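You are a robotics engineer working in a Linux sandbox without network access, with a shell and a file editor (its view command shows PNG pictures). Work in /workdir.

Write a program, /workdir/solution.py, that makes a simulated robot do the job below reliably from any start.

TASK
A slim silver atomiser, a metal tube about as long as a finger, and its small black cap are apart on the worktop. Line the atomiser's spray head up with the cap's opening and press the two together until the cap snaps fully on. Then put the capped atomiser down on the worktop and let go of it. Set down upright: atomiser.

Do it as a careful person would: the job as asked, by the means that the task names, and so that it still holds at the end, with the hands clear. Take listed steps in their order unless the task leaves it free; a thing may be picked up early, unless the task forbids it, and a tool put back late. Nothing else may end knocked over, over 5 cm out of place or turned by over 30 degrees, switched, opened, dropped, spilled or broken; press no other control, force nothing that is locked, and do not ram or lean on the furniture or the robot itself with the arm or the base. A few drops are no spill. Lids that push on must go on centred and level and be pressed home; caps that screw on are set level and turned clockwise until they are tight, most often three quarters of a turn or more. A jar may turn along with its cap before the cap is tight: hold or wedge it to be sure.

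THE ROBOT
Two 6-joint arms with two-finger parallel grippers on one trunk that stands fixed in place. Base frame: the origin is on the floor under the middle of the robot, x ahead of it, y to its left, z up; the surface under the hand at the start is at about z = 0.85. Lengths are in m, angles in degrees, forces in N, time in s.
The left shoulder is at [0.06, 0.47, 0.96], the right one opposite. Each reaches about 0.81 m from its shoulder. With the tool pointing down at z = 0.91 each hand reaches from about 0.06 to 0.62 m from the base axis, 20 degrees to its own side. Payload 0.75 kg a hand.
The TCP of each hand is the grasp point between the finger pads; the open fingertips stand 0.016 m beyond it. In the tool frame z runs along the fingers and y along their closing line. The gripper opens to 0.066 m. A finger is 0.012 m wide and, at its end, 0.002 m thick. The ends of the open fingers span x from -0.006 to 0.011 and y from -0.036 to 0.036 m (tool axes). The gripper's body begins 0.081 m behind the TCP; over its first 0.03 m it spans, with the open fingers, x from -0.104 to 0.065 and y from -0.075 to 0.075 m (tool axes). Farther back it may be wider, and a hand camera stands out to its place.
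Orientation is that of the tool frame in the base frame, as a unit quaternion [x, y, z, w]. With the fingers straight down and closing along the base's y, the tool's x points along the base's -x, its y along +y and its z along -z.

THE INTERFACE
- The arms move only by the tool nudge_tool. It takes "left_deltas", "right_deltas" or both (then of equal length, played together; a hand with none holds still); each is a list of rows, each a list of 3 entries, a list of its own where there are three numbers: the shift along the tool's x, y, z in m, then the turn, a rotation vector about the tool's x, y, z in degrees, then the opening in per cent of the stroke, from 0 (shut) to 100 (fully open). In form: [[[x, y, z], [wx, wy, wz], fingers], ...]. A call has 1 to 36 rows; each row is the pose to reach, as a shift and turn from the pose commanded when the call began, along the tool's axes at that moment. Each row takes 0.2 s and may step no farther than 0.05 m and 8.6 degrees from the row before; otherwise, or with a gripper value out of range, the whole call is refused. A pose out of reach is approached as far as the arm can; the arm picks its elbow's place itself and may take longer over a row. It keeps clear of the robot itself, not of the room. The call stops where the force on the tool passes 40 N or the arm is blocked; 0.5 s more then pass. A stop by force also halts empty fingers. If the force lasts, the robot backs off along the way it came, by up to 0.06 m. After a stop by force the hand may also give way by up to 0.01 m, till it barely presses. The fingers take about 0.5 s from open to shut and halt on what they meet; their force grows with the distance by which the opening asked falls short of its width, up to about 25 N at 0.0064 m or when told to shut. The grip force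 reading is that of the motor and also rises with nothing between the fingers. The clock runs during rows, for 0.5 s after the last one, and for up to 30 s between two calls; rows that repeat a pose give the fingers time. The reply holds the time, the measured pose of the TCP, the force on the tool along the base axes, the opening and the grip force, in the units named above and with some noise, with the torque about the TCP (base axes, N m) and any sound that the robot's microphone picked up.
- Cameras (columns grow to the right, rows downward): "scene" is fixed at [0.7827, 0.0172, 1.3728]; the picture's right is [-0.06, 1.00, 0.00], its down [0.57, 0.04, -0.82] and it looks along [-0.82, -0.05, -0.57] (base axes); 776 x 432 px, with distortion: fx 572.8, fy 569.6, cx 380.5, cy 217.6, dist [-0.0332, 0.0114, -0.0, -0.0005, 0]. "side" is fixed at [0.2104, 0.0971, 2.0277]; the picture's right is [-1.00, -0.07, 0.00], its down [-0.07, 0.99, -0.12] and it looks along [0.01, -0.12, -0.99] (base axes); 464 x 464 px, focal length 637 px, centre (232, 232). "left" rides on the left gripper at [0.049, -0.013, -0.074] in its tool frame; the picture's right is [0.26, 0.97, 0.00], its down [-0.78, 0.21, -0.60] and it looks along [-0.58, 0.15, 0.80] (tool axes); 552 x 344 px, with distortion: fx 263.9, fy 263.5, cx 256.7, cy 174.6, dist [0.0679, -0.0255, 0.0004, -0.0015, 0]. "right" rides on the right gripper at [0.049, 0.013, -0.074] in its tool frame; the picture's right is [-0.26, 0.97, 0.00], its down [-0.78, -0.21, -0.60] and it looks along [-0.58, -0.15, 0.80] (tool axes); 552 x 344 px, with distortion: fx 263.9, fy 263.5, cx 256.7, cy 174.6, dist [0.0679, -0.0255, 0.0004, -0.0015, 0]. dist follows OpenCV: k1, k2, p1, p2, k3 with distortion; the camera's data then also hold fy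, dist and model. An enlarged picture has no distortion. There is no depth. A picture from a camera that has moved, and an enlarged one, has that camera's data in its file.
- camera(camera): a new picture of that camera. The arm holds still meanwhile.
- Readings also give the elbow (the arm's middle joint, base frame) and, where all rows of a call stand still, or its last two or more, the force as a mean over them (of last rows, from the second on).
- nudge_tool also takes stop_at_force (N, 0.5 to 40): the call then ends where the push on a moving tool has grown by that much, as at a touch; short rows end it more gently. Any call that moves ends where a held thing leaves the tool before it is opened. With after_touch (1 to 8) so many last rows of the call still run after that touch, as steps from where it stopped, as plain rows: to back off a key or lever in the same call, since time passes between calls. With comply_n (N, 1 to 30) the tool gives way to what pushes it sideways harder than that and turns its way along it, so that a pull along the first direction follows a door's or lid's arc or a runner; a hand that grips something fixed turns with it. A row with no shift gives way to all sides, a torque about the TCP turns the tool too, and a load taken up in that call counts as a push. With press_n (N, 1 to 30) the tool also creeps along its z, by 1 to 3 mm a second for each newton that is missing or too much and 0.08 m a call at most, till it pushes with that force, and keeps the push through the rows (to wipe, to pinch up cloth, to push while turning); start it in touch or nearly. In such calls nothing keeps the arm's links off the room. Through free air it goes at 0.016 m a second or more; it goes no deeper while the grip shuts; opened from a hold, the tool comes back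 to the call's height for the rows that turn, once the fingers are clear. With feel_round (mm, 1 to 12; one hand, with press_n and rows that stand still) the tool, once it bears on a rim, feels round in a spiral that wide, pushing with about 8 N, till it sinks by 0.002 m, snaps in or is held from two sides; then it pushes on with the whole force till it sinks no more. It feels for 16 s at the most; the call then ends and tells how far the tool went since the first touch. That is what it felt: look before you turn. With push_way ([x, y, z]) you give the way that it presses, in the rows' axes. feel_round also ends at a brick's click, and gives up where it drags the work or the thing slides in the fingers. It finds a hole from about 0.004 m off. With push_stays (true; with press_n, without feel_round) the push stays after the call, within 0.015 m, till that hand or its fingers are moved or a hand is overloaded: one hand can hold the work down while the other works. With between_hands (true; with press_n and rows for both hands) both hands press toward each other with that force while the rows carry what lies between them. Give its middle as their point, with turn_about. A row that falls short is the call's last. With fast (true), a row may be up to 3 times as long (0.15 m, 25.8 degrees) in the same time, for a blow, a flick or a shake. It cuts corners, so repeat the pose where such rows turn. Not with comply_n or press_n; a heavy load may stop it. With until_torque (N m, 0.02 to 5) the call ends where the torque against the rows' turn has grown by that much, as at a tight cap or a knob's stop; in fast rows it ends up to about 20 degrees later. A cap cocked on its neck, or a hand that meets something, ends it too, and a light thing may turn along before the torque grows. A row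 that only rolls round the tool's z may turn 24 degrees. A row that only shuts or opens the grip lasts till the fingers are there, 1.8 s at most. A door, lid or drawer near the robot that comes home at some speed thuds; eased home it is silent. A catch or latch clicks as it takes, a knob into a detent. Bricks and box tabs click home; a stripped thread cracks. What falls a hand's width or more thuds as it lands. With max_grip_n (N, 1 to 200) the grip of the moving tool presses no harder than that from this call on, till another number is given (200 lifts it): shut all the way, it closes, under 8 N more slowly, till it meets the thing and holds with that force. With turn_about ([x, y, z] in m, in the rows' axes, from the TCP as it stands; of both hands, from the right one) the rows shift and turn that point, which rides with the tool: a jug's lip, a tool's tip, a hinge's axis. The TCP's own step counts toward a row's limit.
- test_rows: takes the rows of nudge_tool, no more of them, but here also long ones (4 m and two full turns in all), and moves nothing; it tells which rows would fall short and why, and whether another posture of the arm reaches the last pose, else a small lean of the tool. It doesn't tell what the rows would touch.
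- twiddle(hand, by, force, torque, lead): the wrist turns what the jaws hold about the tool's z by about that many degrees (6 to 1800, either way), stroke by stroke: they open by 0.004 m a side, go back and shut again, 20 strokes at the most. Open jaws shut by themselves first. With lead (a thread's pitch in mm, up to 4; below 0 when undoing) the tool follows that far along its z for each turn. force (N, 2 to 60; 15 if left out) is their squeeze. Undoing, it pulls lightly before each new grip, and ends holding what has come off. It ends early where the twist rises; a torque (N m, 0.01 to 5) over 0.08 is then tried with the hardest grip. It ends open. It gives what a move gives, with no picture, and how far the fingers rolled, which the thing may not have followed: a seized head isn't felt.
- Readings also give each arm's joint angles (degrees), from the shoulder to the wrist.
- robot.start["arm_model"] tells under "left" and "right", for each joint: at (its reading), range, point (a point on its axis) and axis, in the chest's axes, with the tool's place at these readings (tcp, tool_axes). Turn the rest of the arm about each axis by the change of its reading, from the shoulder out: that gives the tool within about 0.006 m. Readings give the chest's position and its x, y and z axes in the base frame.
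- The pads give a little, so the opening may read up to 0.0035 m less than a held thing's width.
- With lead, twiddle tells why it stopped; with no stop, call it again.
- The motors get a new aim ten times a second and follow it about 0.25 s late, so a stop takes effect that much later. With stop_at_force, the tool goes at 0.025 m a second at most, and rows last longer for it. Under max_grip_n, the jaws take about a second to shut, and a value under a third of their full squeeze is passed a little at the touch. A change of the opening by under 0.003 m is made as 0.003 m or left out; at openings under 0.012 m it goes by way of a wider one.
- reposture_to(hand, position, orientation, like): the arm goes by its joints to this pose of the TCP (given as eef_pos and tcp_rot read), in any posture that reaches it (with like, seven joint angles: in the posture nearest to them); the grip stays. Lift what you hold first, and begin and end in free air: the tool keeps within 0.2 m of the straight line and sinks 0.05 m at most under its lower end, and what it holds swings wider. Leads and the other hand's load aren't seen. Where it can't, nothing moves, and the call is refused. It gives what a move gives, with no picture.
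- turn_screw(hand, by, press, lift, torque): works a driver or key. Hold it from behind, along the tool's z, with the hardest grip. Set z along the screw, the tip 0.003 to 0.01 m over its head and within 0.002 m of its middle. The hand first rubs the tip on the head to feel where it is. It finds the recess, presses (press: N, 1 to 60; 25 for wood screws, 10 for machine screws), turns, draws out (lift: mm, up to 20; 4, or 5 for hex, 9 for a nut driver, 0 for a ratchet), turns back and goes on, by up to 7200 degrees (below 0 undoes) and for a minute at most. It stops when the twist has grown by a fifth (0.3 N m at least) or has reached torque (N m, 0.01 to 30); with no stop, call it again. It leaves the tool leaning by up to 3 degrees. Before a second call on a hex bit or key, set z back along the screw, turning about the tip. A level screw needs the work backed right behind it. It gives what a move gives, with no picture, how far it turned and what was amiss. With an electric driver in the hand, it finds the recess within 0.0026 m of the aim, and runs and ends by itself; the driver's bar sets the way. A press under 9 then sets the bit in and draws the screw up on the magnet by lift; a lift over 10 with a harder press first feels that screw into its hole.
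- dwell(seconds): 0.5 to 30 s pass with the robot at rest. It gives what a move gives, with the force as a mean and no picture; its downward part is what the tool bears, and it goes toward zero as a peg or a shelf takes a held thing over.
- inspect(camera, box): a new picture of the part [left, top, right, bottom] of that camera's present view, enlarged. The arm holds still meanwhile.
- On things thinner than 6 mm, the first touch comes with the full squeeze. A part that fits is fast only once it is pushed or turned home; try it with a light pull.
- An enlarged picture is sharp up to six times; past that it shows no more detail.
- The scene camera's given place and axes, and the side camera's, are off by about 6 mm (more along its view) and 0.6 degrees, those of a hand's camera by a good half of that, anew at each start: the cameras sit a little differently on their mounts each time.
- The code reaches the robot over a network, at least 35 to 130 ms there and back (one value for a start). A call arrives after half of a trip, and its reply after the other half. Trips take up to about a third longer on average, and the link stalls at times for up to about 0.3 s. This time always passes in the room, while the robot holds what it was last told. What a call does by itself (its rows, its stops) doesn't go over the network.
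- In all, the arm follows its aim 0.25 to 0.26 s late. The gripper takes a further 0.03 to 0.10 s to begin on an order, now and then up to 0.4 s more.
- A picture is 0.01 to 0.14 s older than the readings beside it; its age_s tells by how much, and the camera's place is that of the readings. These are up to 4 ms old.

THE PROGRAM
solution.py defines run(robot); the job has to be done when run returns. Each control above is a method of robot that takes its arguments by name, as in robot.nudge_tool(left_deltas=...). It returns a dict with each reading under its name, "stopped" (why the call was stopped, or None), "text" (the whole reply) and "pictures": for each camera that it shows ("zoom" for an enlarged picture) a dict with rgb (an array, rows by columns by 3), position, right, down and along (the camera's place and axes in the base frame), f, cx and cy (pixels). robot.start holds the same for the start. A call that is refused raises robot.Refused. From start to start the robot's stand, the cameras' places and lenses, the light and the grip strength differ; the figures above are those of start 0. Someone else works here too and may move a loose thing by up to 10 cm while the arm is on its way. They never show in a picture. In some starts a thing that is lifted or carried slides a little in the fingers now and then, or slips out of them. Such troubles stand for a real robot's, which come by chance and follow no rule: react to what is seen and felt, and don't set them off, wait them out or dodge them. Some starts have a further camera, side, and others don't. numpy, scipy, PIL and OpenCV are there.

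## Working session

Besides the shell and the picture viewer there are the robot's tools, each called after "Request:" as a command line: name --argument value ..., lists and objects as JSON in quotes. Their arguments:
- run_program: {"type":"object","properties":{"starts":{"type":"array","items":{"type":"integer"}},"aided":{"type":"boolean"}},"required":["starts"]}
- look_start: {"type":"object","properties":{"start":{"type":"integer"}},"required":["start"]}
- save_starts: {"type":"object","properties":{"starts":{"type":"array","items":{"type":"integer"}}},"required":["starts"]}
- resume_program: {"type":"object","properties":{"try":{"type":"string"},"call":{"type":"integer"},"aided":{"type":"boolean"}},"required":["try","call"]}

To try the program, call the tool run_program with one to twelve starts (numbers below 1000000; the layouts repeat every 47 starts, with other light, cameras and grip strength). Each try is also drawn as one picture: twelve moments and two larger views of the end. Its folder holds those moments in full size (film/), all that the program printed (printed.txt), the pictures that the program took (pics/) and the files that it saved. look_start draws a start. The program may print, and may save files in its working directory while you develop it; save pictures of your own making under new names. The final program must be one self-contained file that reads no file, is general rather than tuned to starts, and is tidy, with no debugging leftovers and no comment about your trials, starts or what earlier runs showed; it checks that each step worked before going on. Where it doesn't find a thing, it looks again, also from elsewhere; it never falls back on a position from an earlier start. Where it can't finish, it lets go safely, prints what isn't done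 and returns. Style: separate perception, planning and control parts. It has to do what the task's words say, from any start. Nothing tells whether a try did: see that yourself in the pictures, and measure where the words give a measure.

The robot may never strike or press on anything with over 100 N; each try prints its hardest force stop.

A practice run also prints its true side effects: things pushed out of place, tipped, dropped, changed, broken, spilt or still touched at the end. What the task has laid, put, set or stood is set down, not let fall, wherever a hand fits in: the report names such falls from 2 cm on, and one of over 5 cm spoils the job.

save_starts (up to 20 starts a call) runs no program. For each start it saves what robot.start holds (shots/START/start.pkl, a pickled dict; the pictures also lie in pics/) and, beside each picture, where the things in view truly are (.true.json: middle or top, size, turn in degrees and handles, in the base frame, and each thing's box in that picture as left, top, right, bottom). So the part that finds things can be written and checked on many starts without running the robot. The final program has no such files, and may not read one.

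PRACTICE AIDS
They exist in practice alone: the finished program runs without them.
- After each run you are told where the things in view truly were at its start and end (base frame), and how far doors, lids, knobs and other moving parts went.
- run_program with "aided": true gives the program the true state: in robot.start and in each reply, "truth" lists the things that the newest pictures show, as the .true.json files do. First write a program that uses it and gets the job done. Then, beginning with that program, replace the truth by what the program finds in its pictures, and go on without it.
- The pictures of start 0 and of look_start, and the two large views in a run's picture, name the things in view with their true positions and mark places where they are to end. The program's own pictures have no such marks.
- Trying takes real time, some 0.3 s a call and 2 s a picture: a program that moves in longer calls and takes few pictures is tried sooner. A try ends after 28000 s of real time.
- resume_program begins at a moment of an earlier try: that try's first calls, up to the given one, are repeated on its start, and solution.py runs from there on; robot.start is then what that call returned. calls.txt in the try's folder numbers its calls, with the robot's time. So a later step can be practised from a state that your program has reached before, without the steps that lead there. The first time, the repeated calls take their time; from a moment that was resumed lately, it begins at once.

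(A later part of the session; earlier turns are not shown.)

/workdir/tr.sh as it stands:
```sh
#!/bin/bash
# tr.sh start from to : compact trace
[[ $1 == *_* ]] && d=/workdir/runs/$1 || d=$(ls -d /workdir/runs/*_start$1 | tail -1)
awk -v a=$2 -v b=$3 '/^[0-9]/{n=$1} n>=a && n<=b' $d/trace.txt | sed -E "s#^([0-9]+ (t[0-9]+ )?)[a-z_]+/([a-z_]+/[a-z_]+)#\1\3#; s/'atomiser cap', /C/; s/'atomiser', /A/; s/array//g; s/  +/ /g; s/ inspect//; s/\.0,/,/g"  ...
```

Request:
run_program --starts '[28,27,26,25,24,23,22,21]' --aided true

```text
start 28: the program ran to its end; ended at 679 s after 547 calls; force stops 0; side effects: atomiser/cap tipped; picture: runs/031_start28/film.png
truly, at the start (base frame, m): atomiser middle [0.417, 0.0, 0.858], turned -90.0 degrees; worktop top [0.68, -0.12, 0.85], turned -90.0 degrees; atomiser cap middle [0.45, 0.13, 0.862], turned -90.0 degrees; kitchen scale tare button middle [0.604, -0.205, 0.869], slid to -0.0 (shut 0.0, open 0.002); cereal bowl middle [0.66, 0.27, 0.884], turned -90.0 degrees; slice of bread middle [0.679, 0.069, 0.863]; side plate middle [0.68, 0.07, 0.86], turned -90.0 degrees; tumbler middle [0.615, -0.34, 0.896], turned -90.0 degrees; kitchen scale middle [0.69, -0.15, 0.859], turned -90.0 degrees; sponge middle [0.63, 0.43, 0.866]; top right drawer middle [0.542, -0.118, 0.689], slid to 0.0 (shut 0.0, open 0.4); top left drawer middle [0.542, 0.328, 0.689], slid to 0.0 (shut 0.0, open 0.4)
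truly, at the end (base frame, m): atomiser middle [0.424, 0.0, 0.893], turned 57.0 degrees; worktop top [0.68, -0.12, 0.85], turned -90.0 degrees; atomiser cap middle [0.393, 0.034, 0.858], turned 71.0 degrees; kitchen scale tare button middle [0.604, -0.205, 0.869], slid to -0.0 (shut 0.0, open 0.002); tumbler middle [0.615, -0.34, 0.896], turned -90.0 degrees; cereal bowl middle [0.66, 0.27, 0.884], turned -90.0 degrees; sponge middle [0.63, 0.43, 0.866]; mug middle [0.625, -0.51, 0.897], turned -110.0 degrees
truly, parts that move: kitchen scale tare button slides from 0 (shut) to 2 (open) mm: -0 at the start, -0 to -0 on the way, -0 at the end; top right drawer slides from 0 (shut) to 400 (open) mm: 0 at the start, 0 to 0 on the way, 0 at the end; top left drawer slides from 0 (shut) to 400 (open) mm: 0 at the start, 0 to 0 on the way, 0 at the end; toaster cancel button slides from 0 (shut) to 2 (open) mm: -0 at the start, -0 to -0 on the way, -0 at the end; middle right drawer slides from 0 (shut) to 400 (open) mm: 0 at the start, 0 to 0 on the way, 0 at the end
FAULTS ['cap-over']
Starting over: the atomiser is no longer in front of the right hand. [15]
INJECT cap-over 16 17 [96]
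Starting over: the cap is not in the left hand. [97]
Starting over: the cap is nowhere to be seen. [129]
Starting over: the cap is nowhere to be seen. [148]
Starting over: the cap is nowhere to be seen. [167]
Starting over: the cap is nowhere to be seen. [187]
Starting over: the cap is nowhere to be seen. [206]
Starting over: the cap is nowhere to be seen. [226]
Starting over: the cap is nowhere to be seen. [245]
Starting over: the cap is nowhere to be seen. [266]
Starting over: the cap is nowhere to be seen. [285]
Starting over: the cap is nowhere to be seen. [304]
Starting over: the cap is nowhere to be seen. [324]
Starting over: the cap is nowhere to be seen. [343]
Starting over: the cap is nowhere to be seen. [362]
Starting over: the cap is nowhere to be seen. [381]
Starting over: the cap is nowhere to be seen. [400]
Starting over: the cap is nowhere to be seen. [419]
Starting over: the cap is nowhere to be seen. [440]
Starting over: the cap is nowhere to be seen. [462]
Starting over: the cap is nowhere to be seen. [483]
Starting over: the cap is nowhere to be seen. [503]
Starting over: the cap is nowhere to be seen. [523]
Starting over: the cap is nowhere to be seen. [543]
Not done: the cap is not snapped onto the atomiser. [547]
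calls 547 pics 405 cpu 274 t 678.6

start 27: the program ran to its end; ended at 844 s after 523 calls; force stops 0; side effects: none; picture: runs/031_start27/film.png
truly, at the start (base frame, m): atomiser middle [0.367, -0.1, 0.858], turned -90.0 degrees; worktop top [0.63, -0.22, 0.85], turned -90.0 degrees; atomiser cap middle [0.4, 0.03, 0.862], turned -90.0 degrees; cereal bowl middle [0.61, 0.17, 0.884], turned -90.0 degrees; kitchen scale tare button middle [0.554, -0.305, 0.869], slid to -0.0 (shut 0.0, open 0.002); sponge middle [0.58, 0.33, 0.866]; slice of bread middle [0.629, -0.031, 0.863]; side plate middle [0.63, -0.03, 0.86], turned -90.0 degrees; kitchen scale middle [0.64, -0.25, 0.859], turned -90.0 degrees; top left drawer middle [0.492, 0.228, 0.689], slid to 0.0 (shut 0.0, open 0.4); top right drawer middle [0.492, -0.218, 0.689], slid to 0.0 (shut 0.0, open 0.4); tumbler middle [0.565, -0.44, 0.896], turned -90.0 degrees; dish brush middle [0.735, 0.19, 0.87], turned -87.0 degrees
truly, at the end (base frame, m): atomiser middle [0.377, -0.108, 0.893], turned 100.0 degrees; worktop top [0.63, -0.22, 0.85], turned -90.0 degrees; atomiser cap middle [0.377, -0.108, 0.929], turned -111.0 degrees; kitchen scale tare button middle [0.554, -0.305, 0.869], slid to -0.0 (shut 0.0, open 0.002); tumbler middle [0.565, -0.44, 0.896], turned -90.0 degrees; cereal bowl middle [0.61, 0.17, 0.884], turned -90.0 degrees; kitchen scale middle [0.64, -0.25, 0.859], turned -90.0 degrees; top right drawer middle [0.492, -0.218, 0.689], slid to 0.0 (shut 0.0, open 0.4); top left drawer middle [0.492, 0.228, 0.689], slid to 0.0 (shut 0.0, open 0.4)
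truly, parts that move: kitchen scale tare button slides from 0 (shut) to 2 (open) mm: -0 at the start, -0 to -0 on the way, -0 at the end; top left drawer slides from 0 (shut) to 400 (open) mm: 0 at the start, 0 to 0 on the way, 0 at the end; top right drawer slides from 0 (shut) to 400 (open) mm: 0 at the start, 0 to 0 on the way, 0 at the end; middle right drawer slides from 0 (shut) to 400 (open) mm: 0 at the start, 0 to 0 on the way, 0 at the end
FAULTS ['cap-over']
Starting over: the atomiser is no longer in front of the right hand. [11]
INJECT cap-over 18 19 [72]
Starting over: the cap is not in the left hand. [73]
Starting over: the cap is not where it was. [110]
Starting over: the cap is not where it was. [122]
Starting over: the cap is not where it was. [134]
Starting over: the cap is not where it was. [166]
Starting over: the cap is not where it was. [198]
Starting over: the cap is not where it was. [230]
Starting over: the cap is not where it was. [262]
Starting over: the cap had to be laid anew. [344]
Starting over: the cap has moved. [383]
Starting over: the cap has moved. [389]
Starting over: the cap has moved. [395]
Starting over: the cap has moved. [401]
Starting over: the cap has moved. [410]
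Starting over: the cap has moved. [416]
The atomiser is capped and stands on the worktop. [523]
calls 523 pics 245 cpu 241 t 844.0

start 26: the program ran to its end; ended at 402 s after 238 calls; force stops 0; side effects: none; picture: runs/031_start26/film.png
truly, at the start (base frame, m): atomiser middle [0.367, -0.05, 0.858], turned -90.0 degrees; worktop top [0.63, -0.17, 0.85], turned -90.0 degrees; atomiser cap middle [0.4, 0.08, 0.862], turned -90.0 degrees; cereal bowl middle [0.61, 0.22, 0.884], turned -90.0 degrees; kitchen scale tare button middle [0.554, -0.255, 0.869], slid to -0.0 (shut 0.0, open 0.002); sponge middle [0.58, 0.38, 0.866]; slice of bread middle [0.629, 0.019, 0.863]; side plate middle [0.63, 0.02, 0.86], turned -90.0 degrees; kitchen scale middle [0.64, -0.2, 0.859], turned -90.0 degrees; top left drawer middle [0.492, 0.278, 0.689], slid to 0.0 (shut 0.0, open 0.4); top right drawer middle [0.492, -0.168, 0.689], slid to 0.0 (shut 0.0, open 0.4); tumbler middle [0.565, -0.39, 0.896], turned -90.0 degrees; dish brush middle [0.735, 0.24, 0.87], turned -87.0 degrees
truly, at the end (base frame, m): atomiser middle [0.395, -0.094, 0.893], turned 109.0 degrees; worktop top [0.63, -0.17, 0.85], turned -90.0 degrees; atomiser cap middle [0.395, -0.094, 0.929], turned 111.0 degrees; kitchen scale tare button middle [0.554, -0.255, 0.869], slid to -0.0 (shut 0.0, open 0.002); tumbler middle [0.565, -0.39, 0.896], turned -90.0 degrees; sponge middle [0.58, 0.38, 0.866]; cereal bowl middle [0.61, 0.22, 0.884], turned -90.0 degrees; kitchen scale middle [0.64, -0.2, 0.859], turned -90.0 degrees; top left drawer middle [0.492, 0.278, 0.689], slid to 0.0 (shut 0.0, open 0.4); top right drawer middle [0.492, -0.168, 0.689], slid to 0.0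 (shut 0.0, open 0.4); mug middle [0.575, -0.56, 0.897], turned -110.0 degrees
truly, parts that move: kitchen scale tare button slides from 0 (shut) to 2 (open) mm: -0 at the start, -0 to -0 on the way, -0 at the end; top left drawer slides from 0 (shut) to 400 (open) mm: 0 at the start, 0 to 0 on the way, 0 at the end; top right drawer slides from 0 (shut) to 400 (open) mm: 0 at the start, 0 to 0 on the way, 0 at the end; toaster cancel button slides from 0 (shut) to 2 (open) mm: -0 at the start, -0 to -0 on the way, -0 at the end; toaster browning dial turns from 0 (shut) to 250 (open) degrees: 100 at the start, 100 to 100 on the way, 100 at the end; middle right drawer slides from 0 (shut) to 400 (open) mm: 0 at the start, 0 to 0 on the way, 0 at the end
FAULTS ['cap-swing']
Starting over: the atomiser is no longer in front of the right hand. [16]
INJECT cap-swing 4 6 [80]
Starting over: the cap is not in the left hand. [81]
Starting over: the cap had to be laid anew. [141]
Starting over: the cap has moved. [147]
Starting over: the cap has moved. [153]
Starting over: the cap has moved. [159]
Starting over: the cap has moved. [165]
The atomiser is capped and stands on the worktop. [238]
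calls 238 pics 81 cpu 63 t 401.4

start 25: the program ran to its end; ended at 165 s after 113 calls; force stops 0; side effects: none; picture: runs/031_start25/film.png
truly, at the start (base frame, m): atomiser middle [0.417, 0.0, 0.858], turned -90.0 degrees; worktop top [0.68, -0.12, 0.85], turned -90.0 degrees; atomiser cap middle [0.45, 0.13, 0.862], turned -90.0 degrees; kitchen scale tare button middle [0.604, -0.205, 0.869], slid to -0.0 (shut 0.0, open 0.002); cereal bowl middle [0.66, 0.27, 0.884], turned -90.0 degrees
truly, at the end (base frame, m): atomiser middle [0.411, 0.024, 0.893], turned -171.0 degrees; worktop top [0.68, -0.12, 0.85], turned -90.0 degrees; atomiser cap middle [0.411, 0.024, 0.929], turned -104.0 degrees; kitchen scale tare button middle [0.604, -0.205, 0.869], slid to -0.0 (shut 0.0, open 0.002); tumbler middle [0.615, -0.34, 0.896], turned -90.0 degrees; cereal bowl middle [0.66, 0.27, 0.884], turned -90.0 degrees; mug middle [0.625, -0.51, 0.897], turned -110.0 degrees
truly, parts that move: kitchen scale tare button slides from 0 (shut) to 2 (open) mm: -0 at the start, -0 to -0 on the way, -0 at the end; top right drawer slides from 0 (shut) to 400 (open) mm: 0 at the start, 0 to 0 on the way, 0 at the end; top left drawer slides from 0 (shut) to 400 (open) mm: 0 at the start, 0 to 0 on the way, 0 at the end; middle right drawer slides from 0 (shut) to 400 (open) mm: 0 at the start, 0 to 0 on the way, 0 at the end
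FAULTS ['cap-lift']
INJECT cap-lift 4 5 [47]
Starting over: the cap is not in the left hand. [48]
The atomiser is capped and stands on the worktop. [113]
calls 113 pics 34 cpu 23 t 165.2

start 24: the program ran to its end; ended at 145 s after 102 calls; force stops 0; side effects: none; picture: runs/031_start24/film.png
truly, at the start (base frame, m): atomiser middle [0.417, -0.05, 0.858], turned -90.0 degrees; worktop top [0.68, -0.17, 0.85], turned -90.0 degrees; atomiser cap middle [0.45, 0.08, 0.862], turned -90.0 degrees; kitchen scale tare button middle [0.604, -0.255, 0.869], slid to -0.0 (shut 0.0, open 0.002); cereal bowl middle [0.66, 0.22, 0.884], turned -90.0 degrees; top right drawer middle [0.542, -0.168, 0.689], slid to 0.0 (shut 0.0, open 0.4); tumbler middle [0.615, -0.39, 0.896], turned -90.0 degrees; kitchen scale middle [0.69, -0.2, 0.859], turned -90.0 degrees; sponge middle [0.63, 0.38, 0.866]; slice of bread middle [0.679, 0.02, 0.863]; side plate middle [0.68, 0.02, 0.86], turned -90.0 degrees; top left drawer middle [0.542, 0.278, 0.689], slid to 0.0 (shut 0.0, open 0.4)
truly, at the end (base frame, m): atomiser middle [0.424, -0.057, 0.893], turned -174.0 degrees; worktop top [0.68, -0.17, 0.85], turned -90.0 degrees; atomiser cap middle [0.424, -0.057, 0.929], turned -105.0 degrees; kitchen scale tare button middle [0.604, -0.255, 0.869], slid to -0.0 (shut 0.0, open 0.002); tumbler middle [0.615, -0.39, 0.896], turned -90.0 degrees; sponge middle [0.63, 0.38, 0.866]; cereal bowl middle [0.66, 0.22, 0.884], turned -90.0 degrees
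truly, parts that move: kitchen scale tare button slides from 0 (shut) to 2 (open) mm: -0 at the start, -0 to -0 on the way, -0 at the end; top right drawer slides from 0 (shut) to 400 (open) mm: 0 at the start, 0 to 0 on the way, 0 at the end; top left drawer slides from 0 (shut) to 400 (open) mm: 0 at the start, 0 to 0 on the way, 0 at the end; middle right drawer slides from 0 (shut) to 400 (open) mm: 0 at the start, 0 to 0 on the way, 0 at the end
FAULTS ['cap-on']
INJECT cap-on 1 3 [71]
The atomiser is capped and stands on the worktop. [102]
calls 102 pics 31 cpu 19 t 144.6

start 23: the program ran to its end; ended at 619 s after 561 calls; force stops 0; side effects: atomiser/cap tipped; picture: runs/031_start23/film.png
truly, at the start (base frame, m): atomiser middle [0.367, -0.1, 0.858], turned -90.0 degrees; worktop top [0.63, -0.22, 0.85], turned -90.0 degrees; atomiser cap middle [0.4, 0.03, 0.862], turned -90.0 degrees; cereal bowl middle [0.61, 0.17, 0.884], turned -90.0 degrees; kitchen scale tare button middle [0.554, -0.305, 0.869], slid to -0.0 (shut 0.0, open 0.002); sponge middle [0.58, 0.33, 0.866]; slice of bread middle [0.629, -0.03, 0.863]; top left drawer middle [0.492, 0.228, 0.689], slid to 0.0 (shut 0.0, open 0.4); side plate middle [0.63, -0.03, 0.86], turned -90.0 degrees; kitchen scale middle [0.64, -0.25, 0.859], turned -90.0 degrees; tumbler middle [0.565, -0.44, 0.896], turned -90.0 degrees; top right drawer middle [0.492, -0.218, 0.689], slid to 0.0 (shut 0.0, open 0.4); dish brush middle [0.735, 0.19, 0.87], turned -87.0 degrees
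truly, at the end (base frame, m): atomiser middle [0.386, -0.115, 0.858], turned -77.0 degrees; worktop top [0.63, -0.22, 0.85], turned -90.0 degrees; atomiser cap middle [0.29, -0.106, 0.858], turned 56.0 degrees; sponge middle [0.58, 0.33, 0.866]; tumbler middle [0.565, -0.44, 0.896], turned -90.0 degrees; cereal bowl middle [0.61, 0.17, 0.884], turned -90.0 degrees; kitchen scale middle [0.64, -0.25, 0.859], turned -90.0 degrees; top left drawer middle [0.492, 0.228, 0.689], slid to 0.0 (shut 0.0, open 0.4); top right drawer middle [0.492, -0.218, 0.689], slid to 0.0 (shut 0.0, open 0.4)
truly, parts that move: kitchen scale tare button slides from 0 (shut) to 2 (open) mm: -0 at the start, -0 to -0 on the way, -0 at the end; top left drawer slides from 0 (shut) to 400 (open) mm: 0 at the start, 0 to 0 on the way, 0 at the end; top right drawer slides from 0 (shut) to 400 (open) mm: 0 at the start, 0 to 0 on the way, 0 at the end; toaster cancel button slides from 0 (shut) to 2 (open) mm: -0 at the start, -0 to -0 on the way, -0 at the end; middle right drawer slides from 0 (shut) to 400 (open) mm: 0 at the start, 0 to 0 on the way, 0 at the end
FAULTS ['cap-over']
INJECT cap-over 17 18 [58]
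Starting over: the cap is not in the left hand. [59]
Starting over: the loose cap is not in the capper's view. [65]
Starting over: the loose cap is not in the capper's view. [89]
Starting over: the loose cap is not in the capper's view. [113]
Starting over: the loose cap is not in the capper's view. [137]
Starting over: the loose cap is not in the capper's view. [160]
Starting over: the loose cap is not in the capper's view. [184]
Starting over: the loose cap is not in the capper's view. [208]
Starting over: the loose cap is not in the capper's view. [232]
Starting over: the loose cap is not in the capper's view. [256]
Starting over: the loose cap is not in the capper's view. [280]
Starting over: the loose cap is not in the capper's view. [304]
Starting over: the loose cap is not in the capper's view. [328]
Starting over: the loose cap is not in the capper's view. [352]
Starting over: the cap is no longer in front of the left hand. [378]
Starting over: the cap is no longer in front of the left hand. [385]
Starting over: the cap is no longer in front of the left hand. [392]
Starting over: the loose cap is not in the capper's view. [397]
Starting over: the loose cap is not in the capper's view. [421]
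Starting over: the loose cap is not in the capper's view. [445]
Starting over: the loose cap is not in the capper's view. [469]
Starting over: the loose cap is not in the capper's view. [493]
Starting over: the loose cap is not in the capper's view. [517]
Starting over: the loose cap is not in the capper's view. [541]
Not done: the cap is not snapped onto the atomiser. [561]
calls 561 pics 124 cpu 56 t 618.9

start 22: the program ran to its end; ended at 197 s after 143 calls; force stops 0; side effects: none; picture: runs/031_start22/film.png
truly, at the start (base frame, m): atomiser middle [0.367, -0.05, 0.858], turned -90.0 degrees; worktop top [0.63, -0.17, 0.85], turned -90.0 degrees; atomiser cap middle [0.4, 0.08, 0.862], turned -90.0 degrees; cereal bowl middle [0.61, 0.22, 0.884], turned -90.0 degrees; slice of bread middle [0.629, 0.02, 0.863]; side plate middle [0.63, 0.02, 0.86], turned -90.0 degrees; sponge middle [0.58, 0.38, 0.866]; kitchen scale tare button middle [0.554, -0.255, 0.869], slid to -0.0 (shut 0.0, open 0.002); top left drawer middle [0.492, 0.278, 0.689], slid to 0.0 (shut 0.0, open 0.4); dish brush middle [0.735, 0.24, 0.87], turned -87.0 degrees
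truly, at the end (base frame, m): atomiser middle [0.376, -0.074, 0.893], turned -170.0 degrees; worktop top [0.63, -0.17, 0.85], turned -90.0 degrees; atomiser cap middle [0.376, -0.074, 0.929], turned -115.0 degrees; tumbler middle [0.565, -0.39, 0.896], turned -90.0 degrees; sponge middle [0.58, 0.38, 0.866]; cereal bowl middle [0.61, 0.22, 0.884], turned -90.0 degrees; kitchen scale middle [0.64, -0.2, 0.859], turned -90.0 degrees; top left drawer middle [0.492, 0.278, 0.689], slid to 0.0 (shut 0.0, open 0.4); top right drawer middle [0.492, -0.168, 0.689], slid to 0.0 (shut 0.0, open 0.4); mug middle [0.575, -0.56, 0.897], turned -110.0 degrees
truly, parts that move: kitchen scale tare button slides from 0 (shut) to 2 (open) mm: -0 at the start, -0 to -0 on the way, -0 at the end; top left drawer slides from 0 (shut) to 400 (open) mm: 0 at the start, 0 to 0 on the way, 0 at the end; top right drawer slides from 0 (shut) to 400 (open) mm: 0 at the start, 0 to 0 on the way, 0 at the end; middle right drawer slides from 0 (shut) to 400 (open) mm: 0 at the start, 0 to 0 on the way, 0 at the end
FAULTS ['cap-swing']
INJECT cap-swing 6 8 [53]
Starting over: the cap is not in the left hand. [54]
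The atomiser is capped and stands on the worktop. [143]
calls 143 pics 41 cpu 23 t 197.0

start 21: the program ran to its end; ended at 408 s after 312 calls; force stops 0; side effects: none; picture: runs/031_start21/film.png
truly, at the start (base frame, m): atomiser middle [0.417, 0.0, 0.858], turned -90.0 degrees; worktop top [0.68, -0.12, 0.85], turned -90.0 degrees; atomiser cap middle [0.45, 0.13, 0.862], turned -90.0 degrees; kitchen scale tare button middle [0.604, -0.205, 0.869], slid to -0.0 (shut 0.0, open 0.002); cereal bowl middle [0.66, 0.27, 0.884], turned -90.0 degrees; sponge middle [0.63, 0.43, 0.866]; kitchen scale middle [0.69, -0.15, 0.859], turned -90.0 degrees; top right drawer middle [0.542, -0.118, 0.689], slid to 0.0 (shut 0.0, open 0.4); slice of bread middle [0.679, 0.069, 0.863]; tumbler middle [0.615, -0.34, 0.896], turned -90.0 degrees; side plate middle [0.68, 0.07, 0.86], turned -90.0 degrees; top left drawer middle [0.542, 0.328, 0.689], slid to 0.0 (shut 0.0, open 0.4)
truly, at the end (base frame, m): atomiser middle [0.418, -0.095, 0.893], turned -179.0 degrees; worktop top [0.68, -0.12, 0.85], turned -90.0 degrees; atomiser cap middle [0.418, -0.095, 0.929], turned 44.0 degrees; kitchen scale tare button middle [0.604, -0.205, 0.869], slid to -0.0 (shut 0.0, open 0.002); tumbler middle [0.615, -0.34, 0.896], turned -90.0 degrees; cereal bowl middle [0.66, 0.27, 0.884], turned -90.0 degrees; mug middle [0.625, -0.51, 0.897], turned -110.0 degrees
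truly, parts that move: kitchen scale tare button slides from 0 (shut) to 2 (open) mm: -0 at the start, -0 to -0 on the way, -0 at the end; top right drawer slides from 0 (shut) to 400 (open) mm: 0 at the start, 0 to 0 on the way, 0 at the end; top left drawer slides from 0 (shut) to 400 (open) mm: 0 at the start, 0 to 0 on the way, 0 at the end; toaster cancel button slides from 0 (shut) to 2 (open) mm: -0 at the start, -0 to -0 on the way, -0 at the end; middle right drawer slides from 0 (shut) to 400 (open) mm: 0 at the start, 0 to 0 on the way, 0 at the end
FAULTS ['cap-over']
INJECT cap-over 19 20 [59]
Starting over: the cap is not in the left hand. [60]
Starting over: the cap is nowhere to be seen. [93]
Starting over: the cap is nowhere to be seen. [116]
Starting over: the cap is nowhere to be seen. [140]
Starting over: the cap is nowhere to be seen. [162]
Starting over: the cap is nowhere to be seen. [185]
Starting over: the cap had to be laid anew. [236]
The atomiser is capped and stands on the worktop. [312]
calls 312 pics 149 cpu 101 t 408.0
```

```bash
cd /workdir && ./tr.sh 031_start28 96 130 | sed -E 's/\[\(A.*\(C/(C/' | cut -c1-120 | head -70; python vw.py 031_start28:109-128
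```

```text
96 t151 move/move l 22 [428.2 1.6 964.3] w 0.0 Fz 4.4 
PRINT Starting over: the cap is not in the left hand.
97 t153 draw_back/set_opening l 3 [428.4 1.7 964.2] w 0.0497 Fz 0.4 
98 t155 move/move l 5 [396.1 18.4 996.3] w 0.0497 Fz -1.7 
99 check_grip/look_at_load right camera (C[0.438, -0.008, 0.934], -120, 75)]
 fit atomis 0.43 [434.4 -2.9 903.1] [ 0.04 -0.04 1. ] moved [ 0.2 -0.3 -0.1] 3.0
 fit capped 0.42 [434.4 -2.8 905.8] [ 0.04 -0.03 1. ] moved [ 0.1 0. -0. ] 3.5
 >> look_at_load (True, 'right', ([44.3, 60.4]), ([ 1.3, 0.6, 10.9]))
100 locate/find scene camera (C[0.438, -0.008, 0.934], -120, 75)]
101 find/decide scene (C[0.438, -0.008, 0.934], -120, 75)]
 fit cap 0.1 [ 599.1 -211.8 857.8] [-0.99 0.15 -0.02] moved [3.5 0.9 0. ] 1.2
102 find/decide scene (C[0.438, -0.008, 0.934], -120, 75)]
 fit cap 0.26 [335.8 -38.5 857.4] [-0.97 -0.25 0.03] moved [ 4.2 -1.5 -0.4] 15.4
 fit cap 0.1 [338.4 -33.5 856.9] [ 0.26 -0.97 0.02] moved [ 6.8 3.4 -0.8] 16.0
 fit cap 0.14 [337.4 -37.7 857.2] [-0.85 0.52 -0.01] moved [ 5.8 0.2 -0.6] 7.3
103 find/decide scene (C[0.438, -0.008, 0.934], -120, 75)]
 fit cap 0.18 [ 600.6 -151.8 863.6] [ 0.07 -0.07 0.99] moved [3.8 1. 1.1] 5.8
 fit cap 0.22 [ 600.2 -152.7 857.9] [0.01 1. 0. ] moved [3.9 3.7 0.2] 12.1
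104 find/decide scene (C[0.438, -0.008, 0.934], -120, 75)]
 fit cap 0.19 [ 369. -231. 855.1] [-0.95 -0.31 0.01] moved [18.5 10.1 -2.7] 16.3
105 locate/find side camera (C[0.438, -0.008, 0.934], -120, 75)]
106 find/decide side (C[0.438, -0.008, 0.934], -120, 75)]
 fit cap 0.28 [354.6 140.4 857.2] [-0.86 0.49 0.17] moved [ 5.7 -3. -0.5] 12.4
107 find/decide side (C[0.438, -0.008, 0.934], -120, 75)]
 fit cap 0.34 [521.5 -48.9 854.9] [-0.33 0.94 0.03] moved [ 3.2 10.5 -2.8] 34.6
 fit cap 0.1 [526.4 -69.7 856.3] [-0.9 -0.43 -0.01] moved [ 8.1 -10.3 -1.4] 28.4
108 find/decide side (C[0.438, -0.008, 0.934], -120, 75)]
 fit cap 0.3 [380. -94.8 856.9] [ 0.26 -0.96 -0.01] moved [-7.9 7.5 -0.8] 30.5
 fit cap 0.08 [ 388. -114.7 857.3] [-0.98 -0.18 -0. ] moved [ 0.2 -12.5 -0.4] 25.4
109 find/decide side (C[0.438, -0.008, 0.934], -120, 75)]
 fit cap 0.17 [ 502.4 -120.5 856.5] [-0.18 0.98 -0.03] moved [-5. 12.8 -1.2] 2.1
110 t167 park/swing_to l 18 [ 279.8 272.6 1053.1] w 0.0497 Fz 3.8 
111 locate/find scene camera (C[0.438, -0.008, 0.934], -120, 75)]
112 find/decide scene (C[0.438, -0.008, 0.934], -120, 75)]
 fit cap 0.12 [ 596.8 -213.6 856.9] [-0.79 0.61 -0.01] moved [ 1. -0.9 -0.8] 30.8
113 find/decide scene (C[0.438, -0.008, 0.934], -120, 75)]
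 fit cap 0.17 [ 600.5 -149.1 861.8] [ 0.07 -0.05 1. ] moved [ 3.7 3.7 -0.7] 5.0
 fit cap 0.21 [ 600.3 -156.4 859.1] [ 0. 1. -0.02] moved [3.9 0.1 1.3] 12.4
114 find/decide scene (C[0.438, -0.008, 0.934], -120, 75)]
 fit cap 0.18 [ 369.4 -230.4 855.7] [-0.95 -0.3 0.01] moved [18.9 10.7 -2. ] 16.3
115 locate/find side camera (C[0.438, -0.008, 0.934], -120, 75)]
116 find/decide side (C[0.438, -0.008, 0.934], -120, 75)]
 fit cap 0.21 [515.4 -46.2 855.9] [-0.94 -0.35 -0.02] moved [-2.8 13.1 -1.8] 33.6
 fit cap 0.36 [521.3 -49.1 860.3] [-0.34 0.94 0.03] moved [ 3.1 10.2 2.6] 34.6
117 find/decide side (C[0.438, -0.008, 0.934], -120, 75)]
 fit cap 0.15 [ 502.4 -120.5 856.5] [-0.18 0.98 -0.03] moved [-5.1 13.3 -1.3] 2.1
118 find/decide side (C[0.438, -0.008, 0.934], -120, 75)]
 fit cap 0.09 [ 388. -114.7 856.2] [-0.98 -0.18 0.01] moved [ 0.3 -12.4 -1.5] 24.9
 fit cap 0.3 [380.3 -94.6 860.2] [ 0.26 -0.97 -0.02] moved [-7.4 7.7 2.4] 29.4
119 t175 cameras/swing_to l 13 [ 260.1 100.2 1068. ] w 0.0497 Fz -9.1 
120 locate/find left camera (C[0.438, -0.008, 0.934], -120, 76)]
121 find/decide left (C[0.438, -0.008, 0.934], -120, 76)]
 fit cap 0.26 [407.5 138.8 852.5] [-0.81 0.58 -0.01] moved [-5.4 2.3 -5.3] 24.3
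 fit cap 0.21 [419.5 134.1 863.1] [-0.11 -0.99 -0.09] moved [ 6.6 -2.4 5.3] 7.0
122 t179 cameras/swing_to l 9 [ 379.8 99.2 1069.3] w 0.0497 Fz -13.0 
123 locate/find left camera (C[0.438, -0.008, 0.934], -120, 76)]
124 find/decide left (C[0.438, -0.008, 0.934], -120, 76)]
 fit cap 0.21 [539.2 131.6 862.8] [-0.11 -0.99 -0.08] moved [ 9.8 -4. 5. ] 11.6
 fit cap 0.27 [524.8 136. 856.3] [-0.82 0.57 0.01] moved [-4.6 0.4 -1.5] 17.6
125 t184 cameras/swing_to l 17 [ 282.1 302. 1071.3] w 0.0497 Fz 6.6 
126 locate/find left camera (C[0.438, -0.008, 0.934], -119, 76)]
127 find/decide left (C[0.438, -0.008, 0.934], -119, 76)]
 fit cap 0.26 [331.2 196.4 854.1] [-0.83 0.56 -0.02] moved [-2.6 3.2 -3.7] 3.3
 fit cap 0.28 [341.2 190.7 870.4] [-0.05 0.05 1. ] moved [ 9. -4.6 7.9] 4.2
 fit cap 0.27 [324.3 195.9 859.9] [-0.18 -0.98 -0.01] moved [-9.6 2.6 2.1] 24.6
 fit cap 0.26 [328.8 198.1 854.1] [-0.83 0.56 -0.01] moved [-5.1 4.8 -3.7] 48.2
128 t189 park/swing_to l 7 [ 279.6 270.7 1050.1] w 0.0497 Fz 5.8 
PRINT Starting over: the cap is nowhere to be seen.
129 check_grip/look_at_load right camera (C[0.438, -0.008, 0.934], -119, 76)]
 fit atomis 0.46 [434.5 -2.5 903.8] [ 0.04 -0.02 1. ] moved [-0. 0.3 0.7] 1.0
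```

View /workdir/m.png

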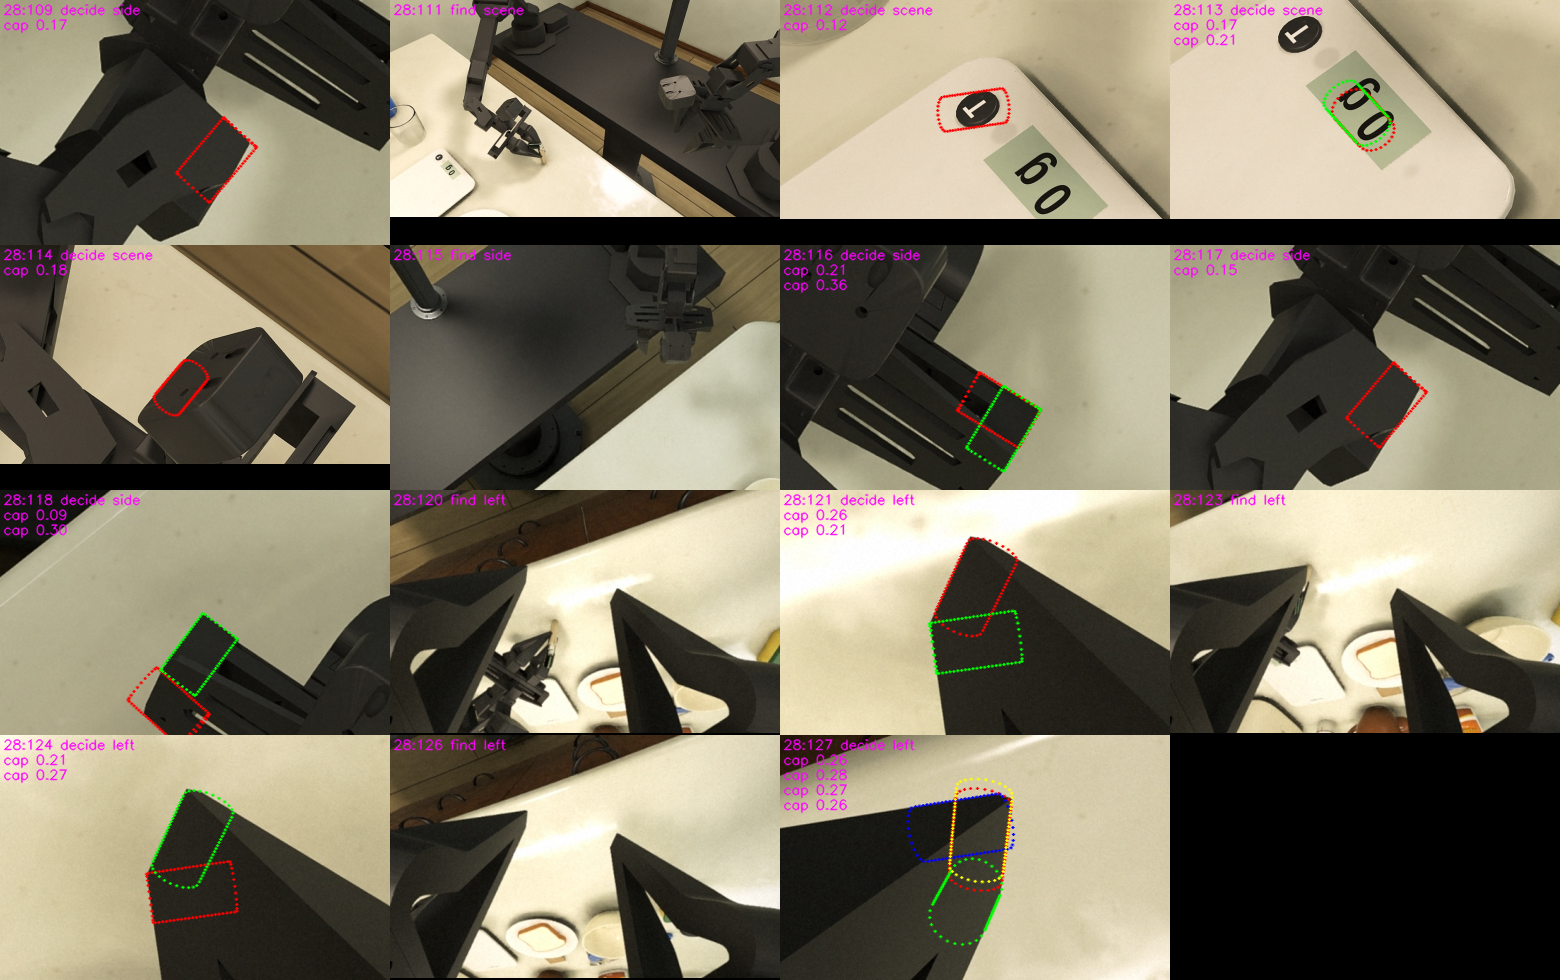

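```bash
cd /workdir && ./tr.sh 031_start23 58 92 "lower_to" | cut -c1-140 | head -40; ./tr.sh 031_start26 138 170 "lower_to" | sed -E 's/\[\(A.*\(C/(C/' | cut -c1-120 | head -40;  python vw.py 031_start23:61,64,65,66,67,88 031_start26:143-146,149,150,152
```

```text
58 t90 move/move l 23 [ 371.6 -114.3 971.8] w 0.0 Fz 4.3 
PRINT Starting over: the cap is not in the left hand.
59 t91 draw_back/set_opening l 3 [ 371.5 -114.3 971.3] w 0.0498 Fz 2.4 
60 t93 move/move l 5 [ 341.1 -90.4 1000.7] w 0.0498 Fz -0.8 
61 check_grip/look_at_load right camera [(A[0.376, -0.108, 0.893], 178, 2), (C[0.384, -0.123, 0.933], -139, 79)]
 fit atomis 0.41 [ 370.2 -105.3 885.2] [-0.01 -0.01 1. ] moved [-0.2 0.3 -0. ] 2.7
 fit capped 0.45 [ 369.7 -104.5 888. ] [-0.02 0.05 1. ] moved [-0.7 1.2 0.1] 5.8
 >> look_at_load (True, 'right', ([42. , 65.8]), ([ 0.8, -0.1, 12.8]))
62 t94 brace/press r 2 [ 370.3 -115.7 890.8] w 0.0143 Fz 1.7 
63 t96 take_cap_off/swing_to l 5 [313.7 -63.3 992.5] w 0.0498 Fz 0.2 
64 take_cap_off/check left [(A[0.376, -0.108, 0.893], 178, 2), (C[0.384, -0.124, 0.933], -139, 79)]
 fit capped 0.38 [ 397.7 -130.7 880.7] [ 0.04 -0.01 1. ] moved [ 28.1 -26.2 -7.1] 4.8
PRINT Starting over: the loose cap is not in the capper's view.
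65 t98 move/move r 5 [ 368.5 -116.9 936.1] w 0.0143 Fz -9.3 
66 check_grip/look_at_load right camera [(A[0.373, -0.11, 0.938], 178, 2), (C[0.382, -0.125, 0.977], -139, 79)]
 fit atomis 0.42 [ 367.8 -106.1 930.3] [-0.02 0.02 1. ] moved [-0. -0.3 -0.1] 2.0
 fit capped 0.46 [ 367.6 -106.4 932.9] [-0.02 -0. 1. ] moved [-0.1 -0.7 -0.2] 3.1
 >> look_at_load (True, 'right', ([42.5, 62.8]), ([ 0.8, 0.1, 12.3]))
67 t99 hold_upright/swing_to r 3 [ 371.7 -119.5 936.8] w 0.0143 Fz 0.8 
68 check_grip/look_at_load right camera [(A[0.376, -0.112, 0.939], 178, 2), (C[0.385, -0.127, 0.978], -140, 80)]
 fit atomis 0.45 [ 371.2 -110.4 931.1] [ 0. -0.07 1. ] moved [ 0.4 -1.4 0.2] 4.1
 fit capped 0.47 [ 370.6 -109.9 933.8] [-0.01 -0.05 1. ] moved [-0.2 -0.9 0.2] 2.7
 >> look_at_load (True, 'right', ([42.5, 60.2]), ([ 1. , 0.3, 11.6]))
69 stand/true_axis scene [(A[0.376, -0.112, 0.939], 178, 2), (C[0.385, -0.127, 0.979], -139, 80)]
 fit capped 0.41 [ 359.9 -112.5 913.8] [ 0.17 -0.05 0.98] moved [-10.7 -2.7 -20. ] 10.6
70 stand/true_axis left [(A[0.376, -0.112, 0.939], 178, 2), (C[0.385, -0.127, 0.979], -139, 80)]
 fit capped 0.39 [ 379.2 -121.4 939.1] [0.04 0.03 1. ] moved [ 8.7 -11.6 5.3] 5.3
 >> true_axis [-0.7 -2.7]
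71 t102 move/move r 2 [ 372.9 -117.8 938.1] w 0.0143 Fz -8.9 
86 t119 brace/press r 2 [ 375.7 -115.7 891.1] w 0.0143 Fz 1.4 
87 t120 take_cap_off/swing_to l 3 [318.2 -60.9 996.7] w 0.0498 Fz -0.6 
88 take_cap_off/check left [(A[0.381, -0.108, 0.893], 177, 2), (C[0.389, -0.123, 0.933], -143, 79)]
 fit capped 0.35 [ 399.6 -127. 881.3] [ 0.01 -0.12 0.99] moved [ 25. -20.9 -6.6] 5.5
PRINT Starting over: the loose cap is not in the capper's view.
89 t122 move/move r 5 [ 375.4 -116.6 938.9] w 0.0143 Fz -10.0 
90 check_grip/look_at_load right camera [(A[0.379, -0.109, 0.94], 178, 2), (C[0.387, -0.124, 0.98], -143, 79)]
 fit atomis 0.43 [ 374.6 -109. 932.7] [-0. -0.1 1. ] moved [ 0.2 -2.1 -0.4] 4.2
 fit capped 0.51 [ 374.1 -107.7 935.5] [-0.02 -0.05 1. ] moved [-0.2 -0.7 -0.2] 1.5
 >> look_at_load (True, 'right', ([42.7, 58.8]), ([ 1.2, 0.5, 11. ]))
91 t124 hold_upright/swing_to r 3 [ 370.8 -119.3 936.9] w 0.0143 Fz -9.3 
138 t211 let_go/set_opening l 3 [397.6 108.2 873.4] w 0.0195 Fz 5.7 
139 t213 draw_back/set_opening l 3 [395.2 103.4 875.1] w 0.0483 Fz 7.0 
140 t214 move/move l 6 [395. 105.2 918.9] w 0.0495 Fz -6.4 
PRINT Starting over: the cap had to be laid anew.
141 check_grip/look_at_load right camera (C[0.386, 0.104, 0.858], -108, 90)]
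 fit atomis 0.71 [375.9 -93.1 881.8] [-0.01 -0.01 1. ] moved [-0.3 -1.6 -0.4] 1.1
 >> look_at_load (True, 'right', ([42.3, 60.7]), ([ 1. , -0.1, 11.6]))
142 t216 brace/press r 2 [ 376.5 -102.9 887.5] w 0.0144 Fz 0.2 
143 t224 pick_up/swing_to l 36 [395. 113.1 961.6] w 0.0654 Fz -0.4 
144 t225 pick_up/swing_to l 4 [384.3 113.5 966.9] w 0.0654 Fz -0.3 
145 find_again/find left camera (C[0.386, 0.104, 0.858], -108, 90)]
146 find/decide left (C[0.386, 0.104, 0.858], -108, 90)]
 fit cap 0.65 [386.3 114.3 851.9] [-0.99 0.17 0.02] moved [-0.4 -0.7 -5.9] 0.9
 fit cap 0.64 [386.3 114.3 851.8] [ 0.99 -0.17 -0.01] moved [ 0.6 -0.8 -6. ] 43.6
 fit cap 0.64 [386.3 114.3 851.7] [-0.99 0.17 0.01] moved [ 0.6 -0.9 -6.1] 46.4
 fit cap 0.64 [391.5 113.4 859.2] [-0.07 0.07 1. ] moved [ 4.8 -1.8 -3.3] 5.6
 fit cap 0.19 [381.2 113.2 854. ] [-0.15 -0.99 0. ] moved [-5.5 -1.8 -3.7] 1.1
PRINT Starting over: the cap has moved.
147 check_grip/look_at_load right camera (C[0.386, 0.104, 0.858], -108, 90)]
 fit atomis 0.53 [376.6 -92.8 882. ] [ 0. -0.01 1. ] moved [0.4 0.2 0.3] 0.4
 >> look_at_load (True, 'right', ([42.1, 60.7]), ([ 0.9, -0.5, 11.8]))
148 t229 brace/press r 2 [ 376.9 -102.7 887.5] w 0.0144 Fz 0.9 
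149 t237 pick_up/swing_to l 36 [363.3 139.2 946.8] w 0.0654 Fz -6.2 
150 t243 pick_up/swing_to l 26 [323.3 144.3 925.8] w 0.0654 Fz -5.9 
151 find_again/find left camera (C[0.386, 0.104, 0.858], -108, 90)]
152 find/decide left (C[0.386, 0.104, 0.858], -108, 90)]
 fit cap 0.65 [406.3 123.4 860.8] [-0.98 0.17 0.02] moved [-7.7 2.6 3.1] 2.7
 fit cap 0.2 [410.1 121.8 856. ] [0.02 0.01 1. ] moved [ 9.5 -3.1 -6.5] 1.4
 fit cap 0.17 [412. 126.5 851. ] [ 0.37 -0.93 -0.05] moved [-1.9 5.7 -6.8] 11.0
 fit cap 0.16 [407.5 125.8 854.9] [-0.44 -0.9 0.03] moved [-6.4 5. -2.9] 31.3
PRINT Starting over: the cap has moved.
153 check_grip/look_at_load right camera (C[0.386, 0.104, 0.858], -108, 90)]
 fit atomis 0.51 [376.6 -92.9 881.9] [-0. -0. 1.] moved [-0.1 0.1 -0. ] 0.2
 >> look_at_load (True, 'right', ([42.1, 60.9]), ([ 0.8, -0.5, 11.9]))
154 t248 brace/press r 2 [ 376.9 -102.9 887.5] w 0.0144 Fz 0.8 
155 t256 pick_up/swing_to l 36 [384.9 143.4 946.7] w 0.0654 Fz -1.2 
156 t262 pick_up/swing_to l 27 [404. 124.5 955.6] w 0.0654 Fz -2.3 
157 find_again/find left camera (C[0.386, 0.104, 0.858], -108, 90)]
158 find/decide left (C[0.386, 0.104, 0.858], -108, 90)]
 fit cap 0.6 [387.5 111.3 853.2] [-0.99 0.16 0. ] moved [-0.2 -1.4 -4.6] 0.7
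```

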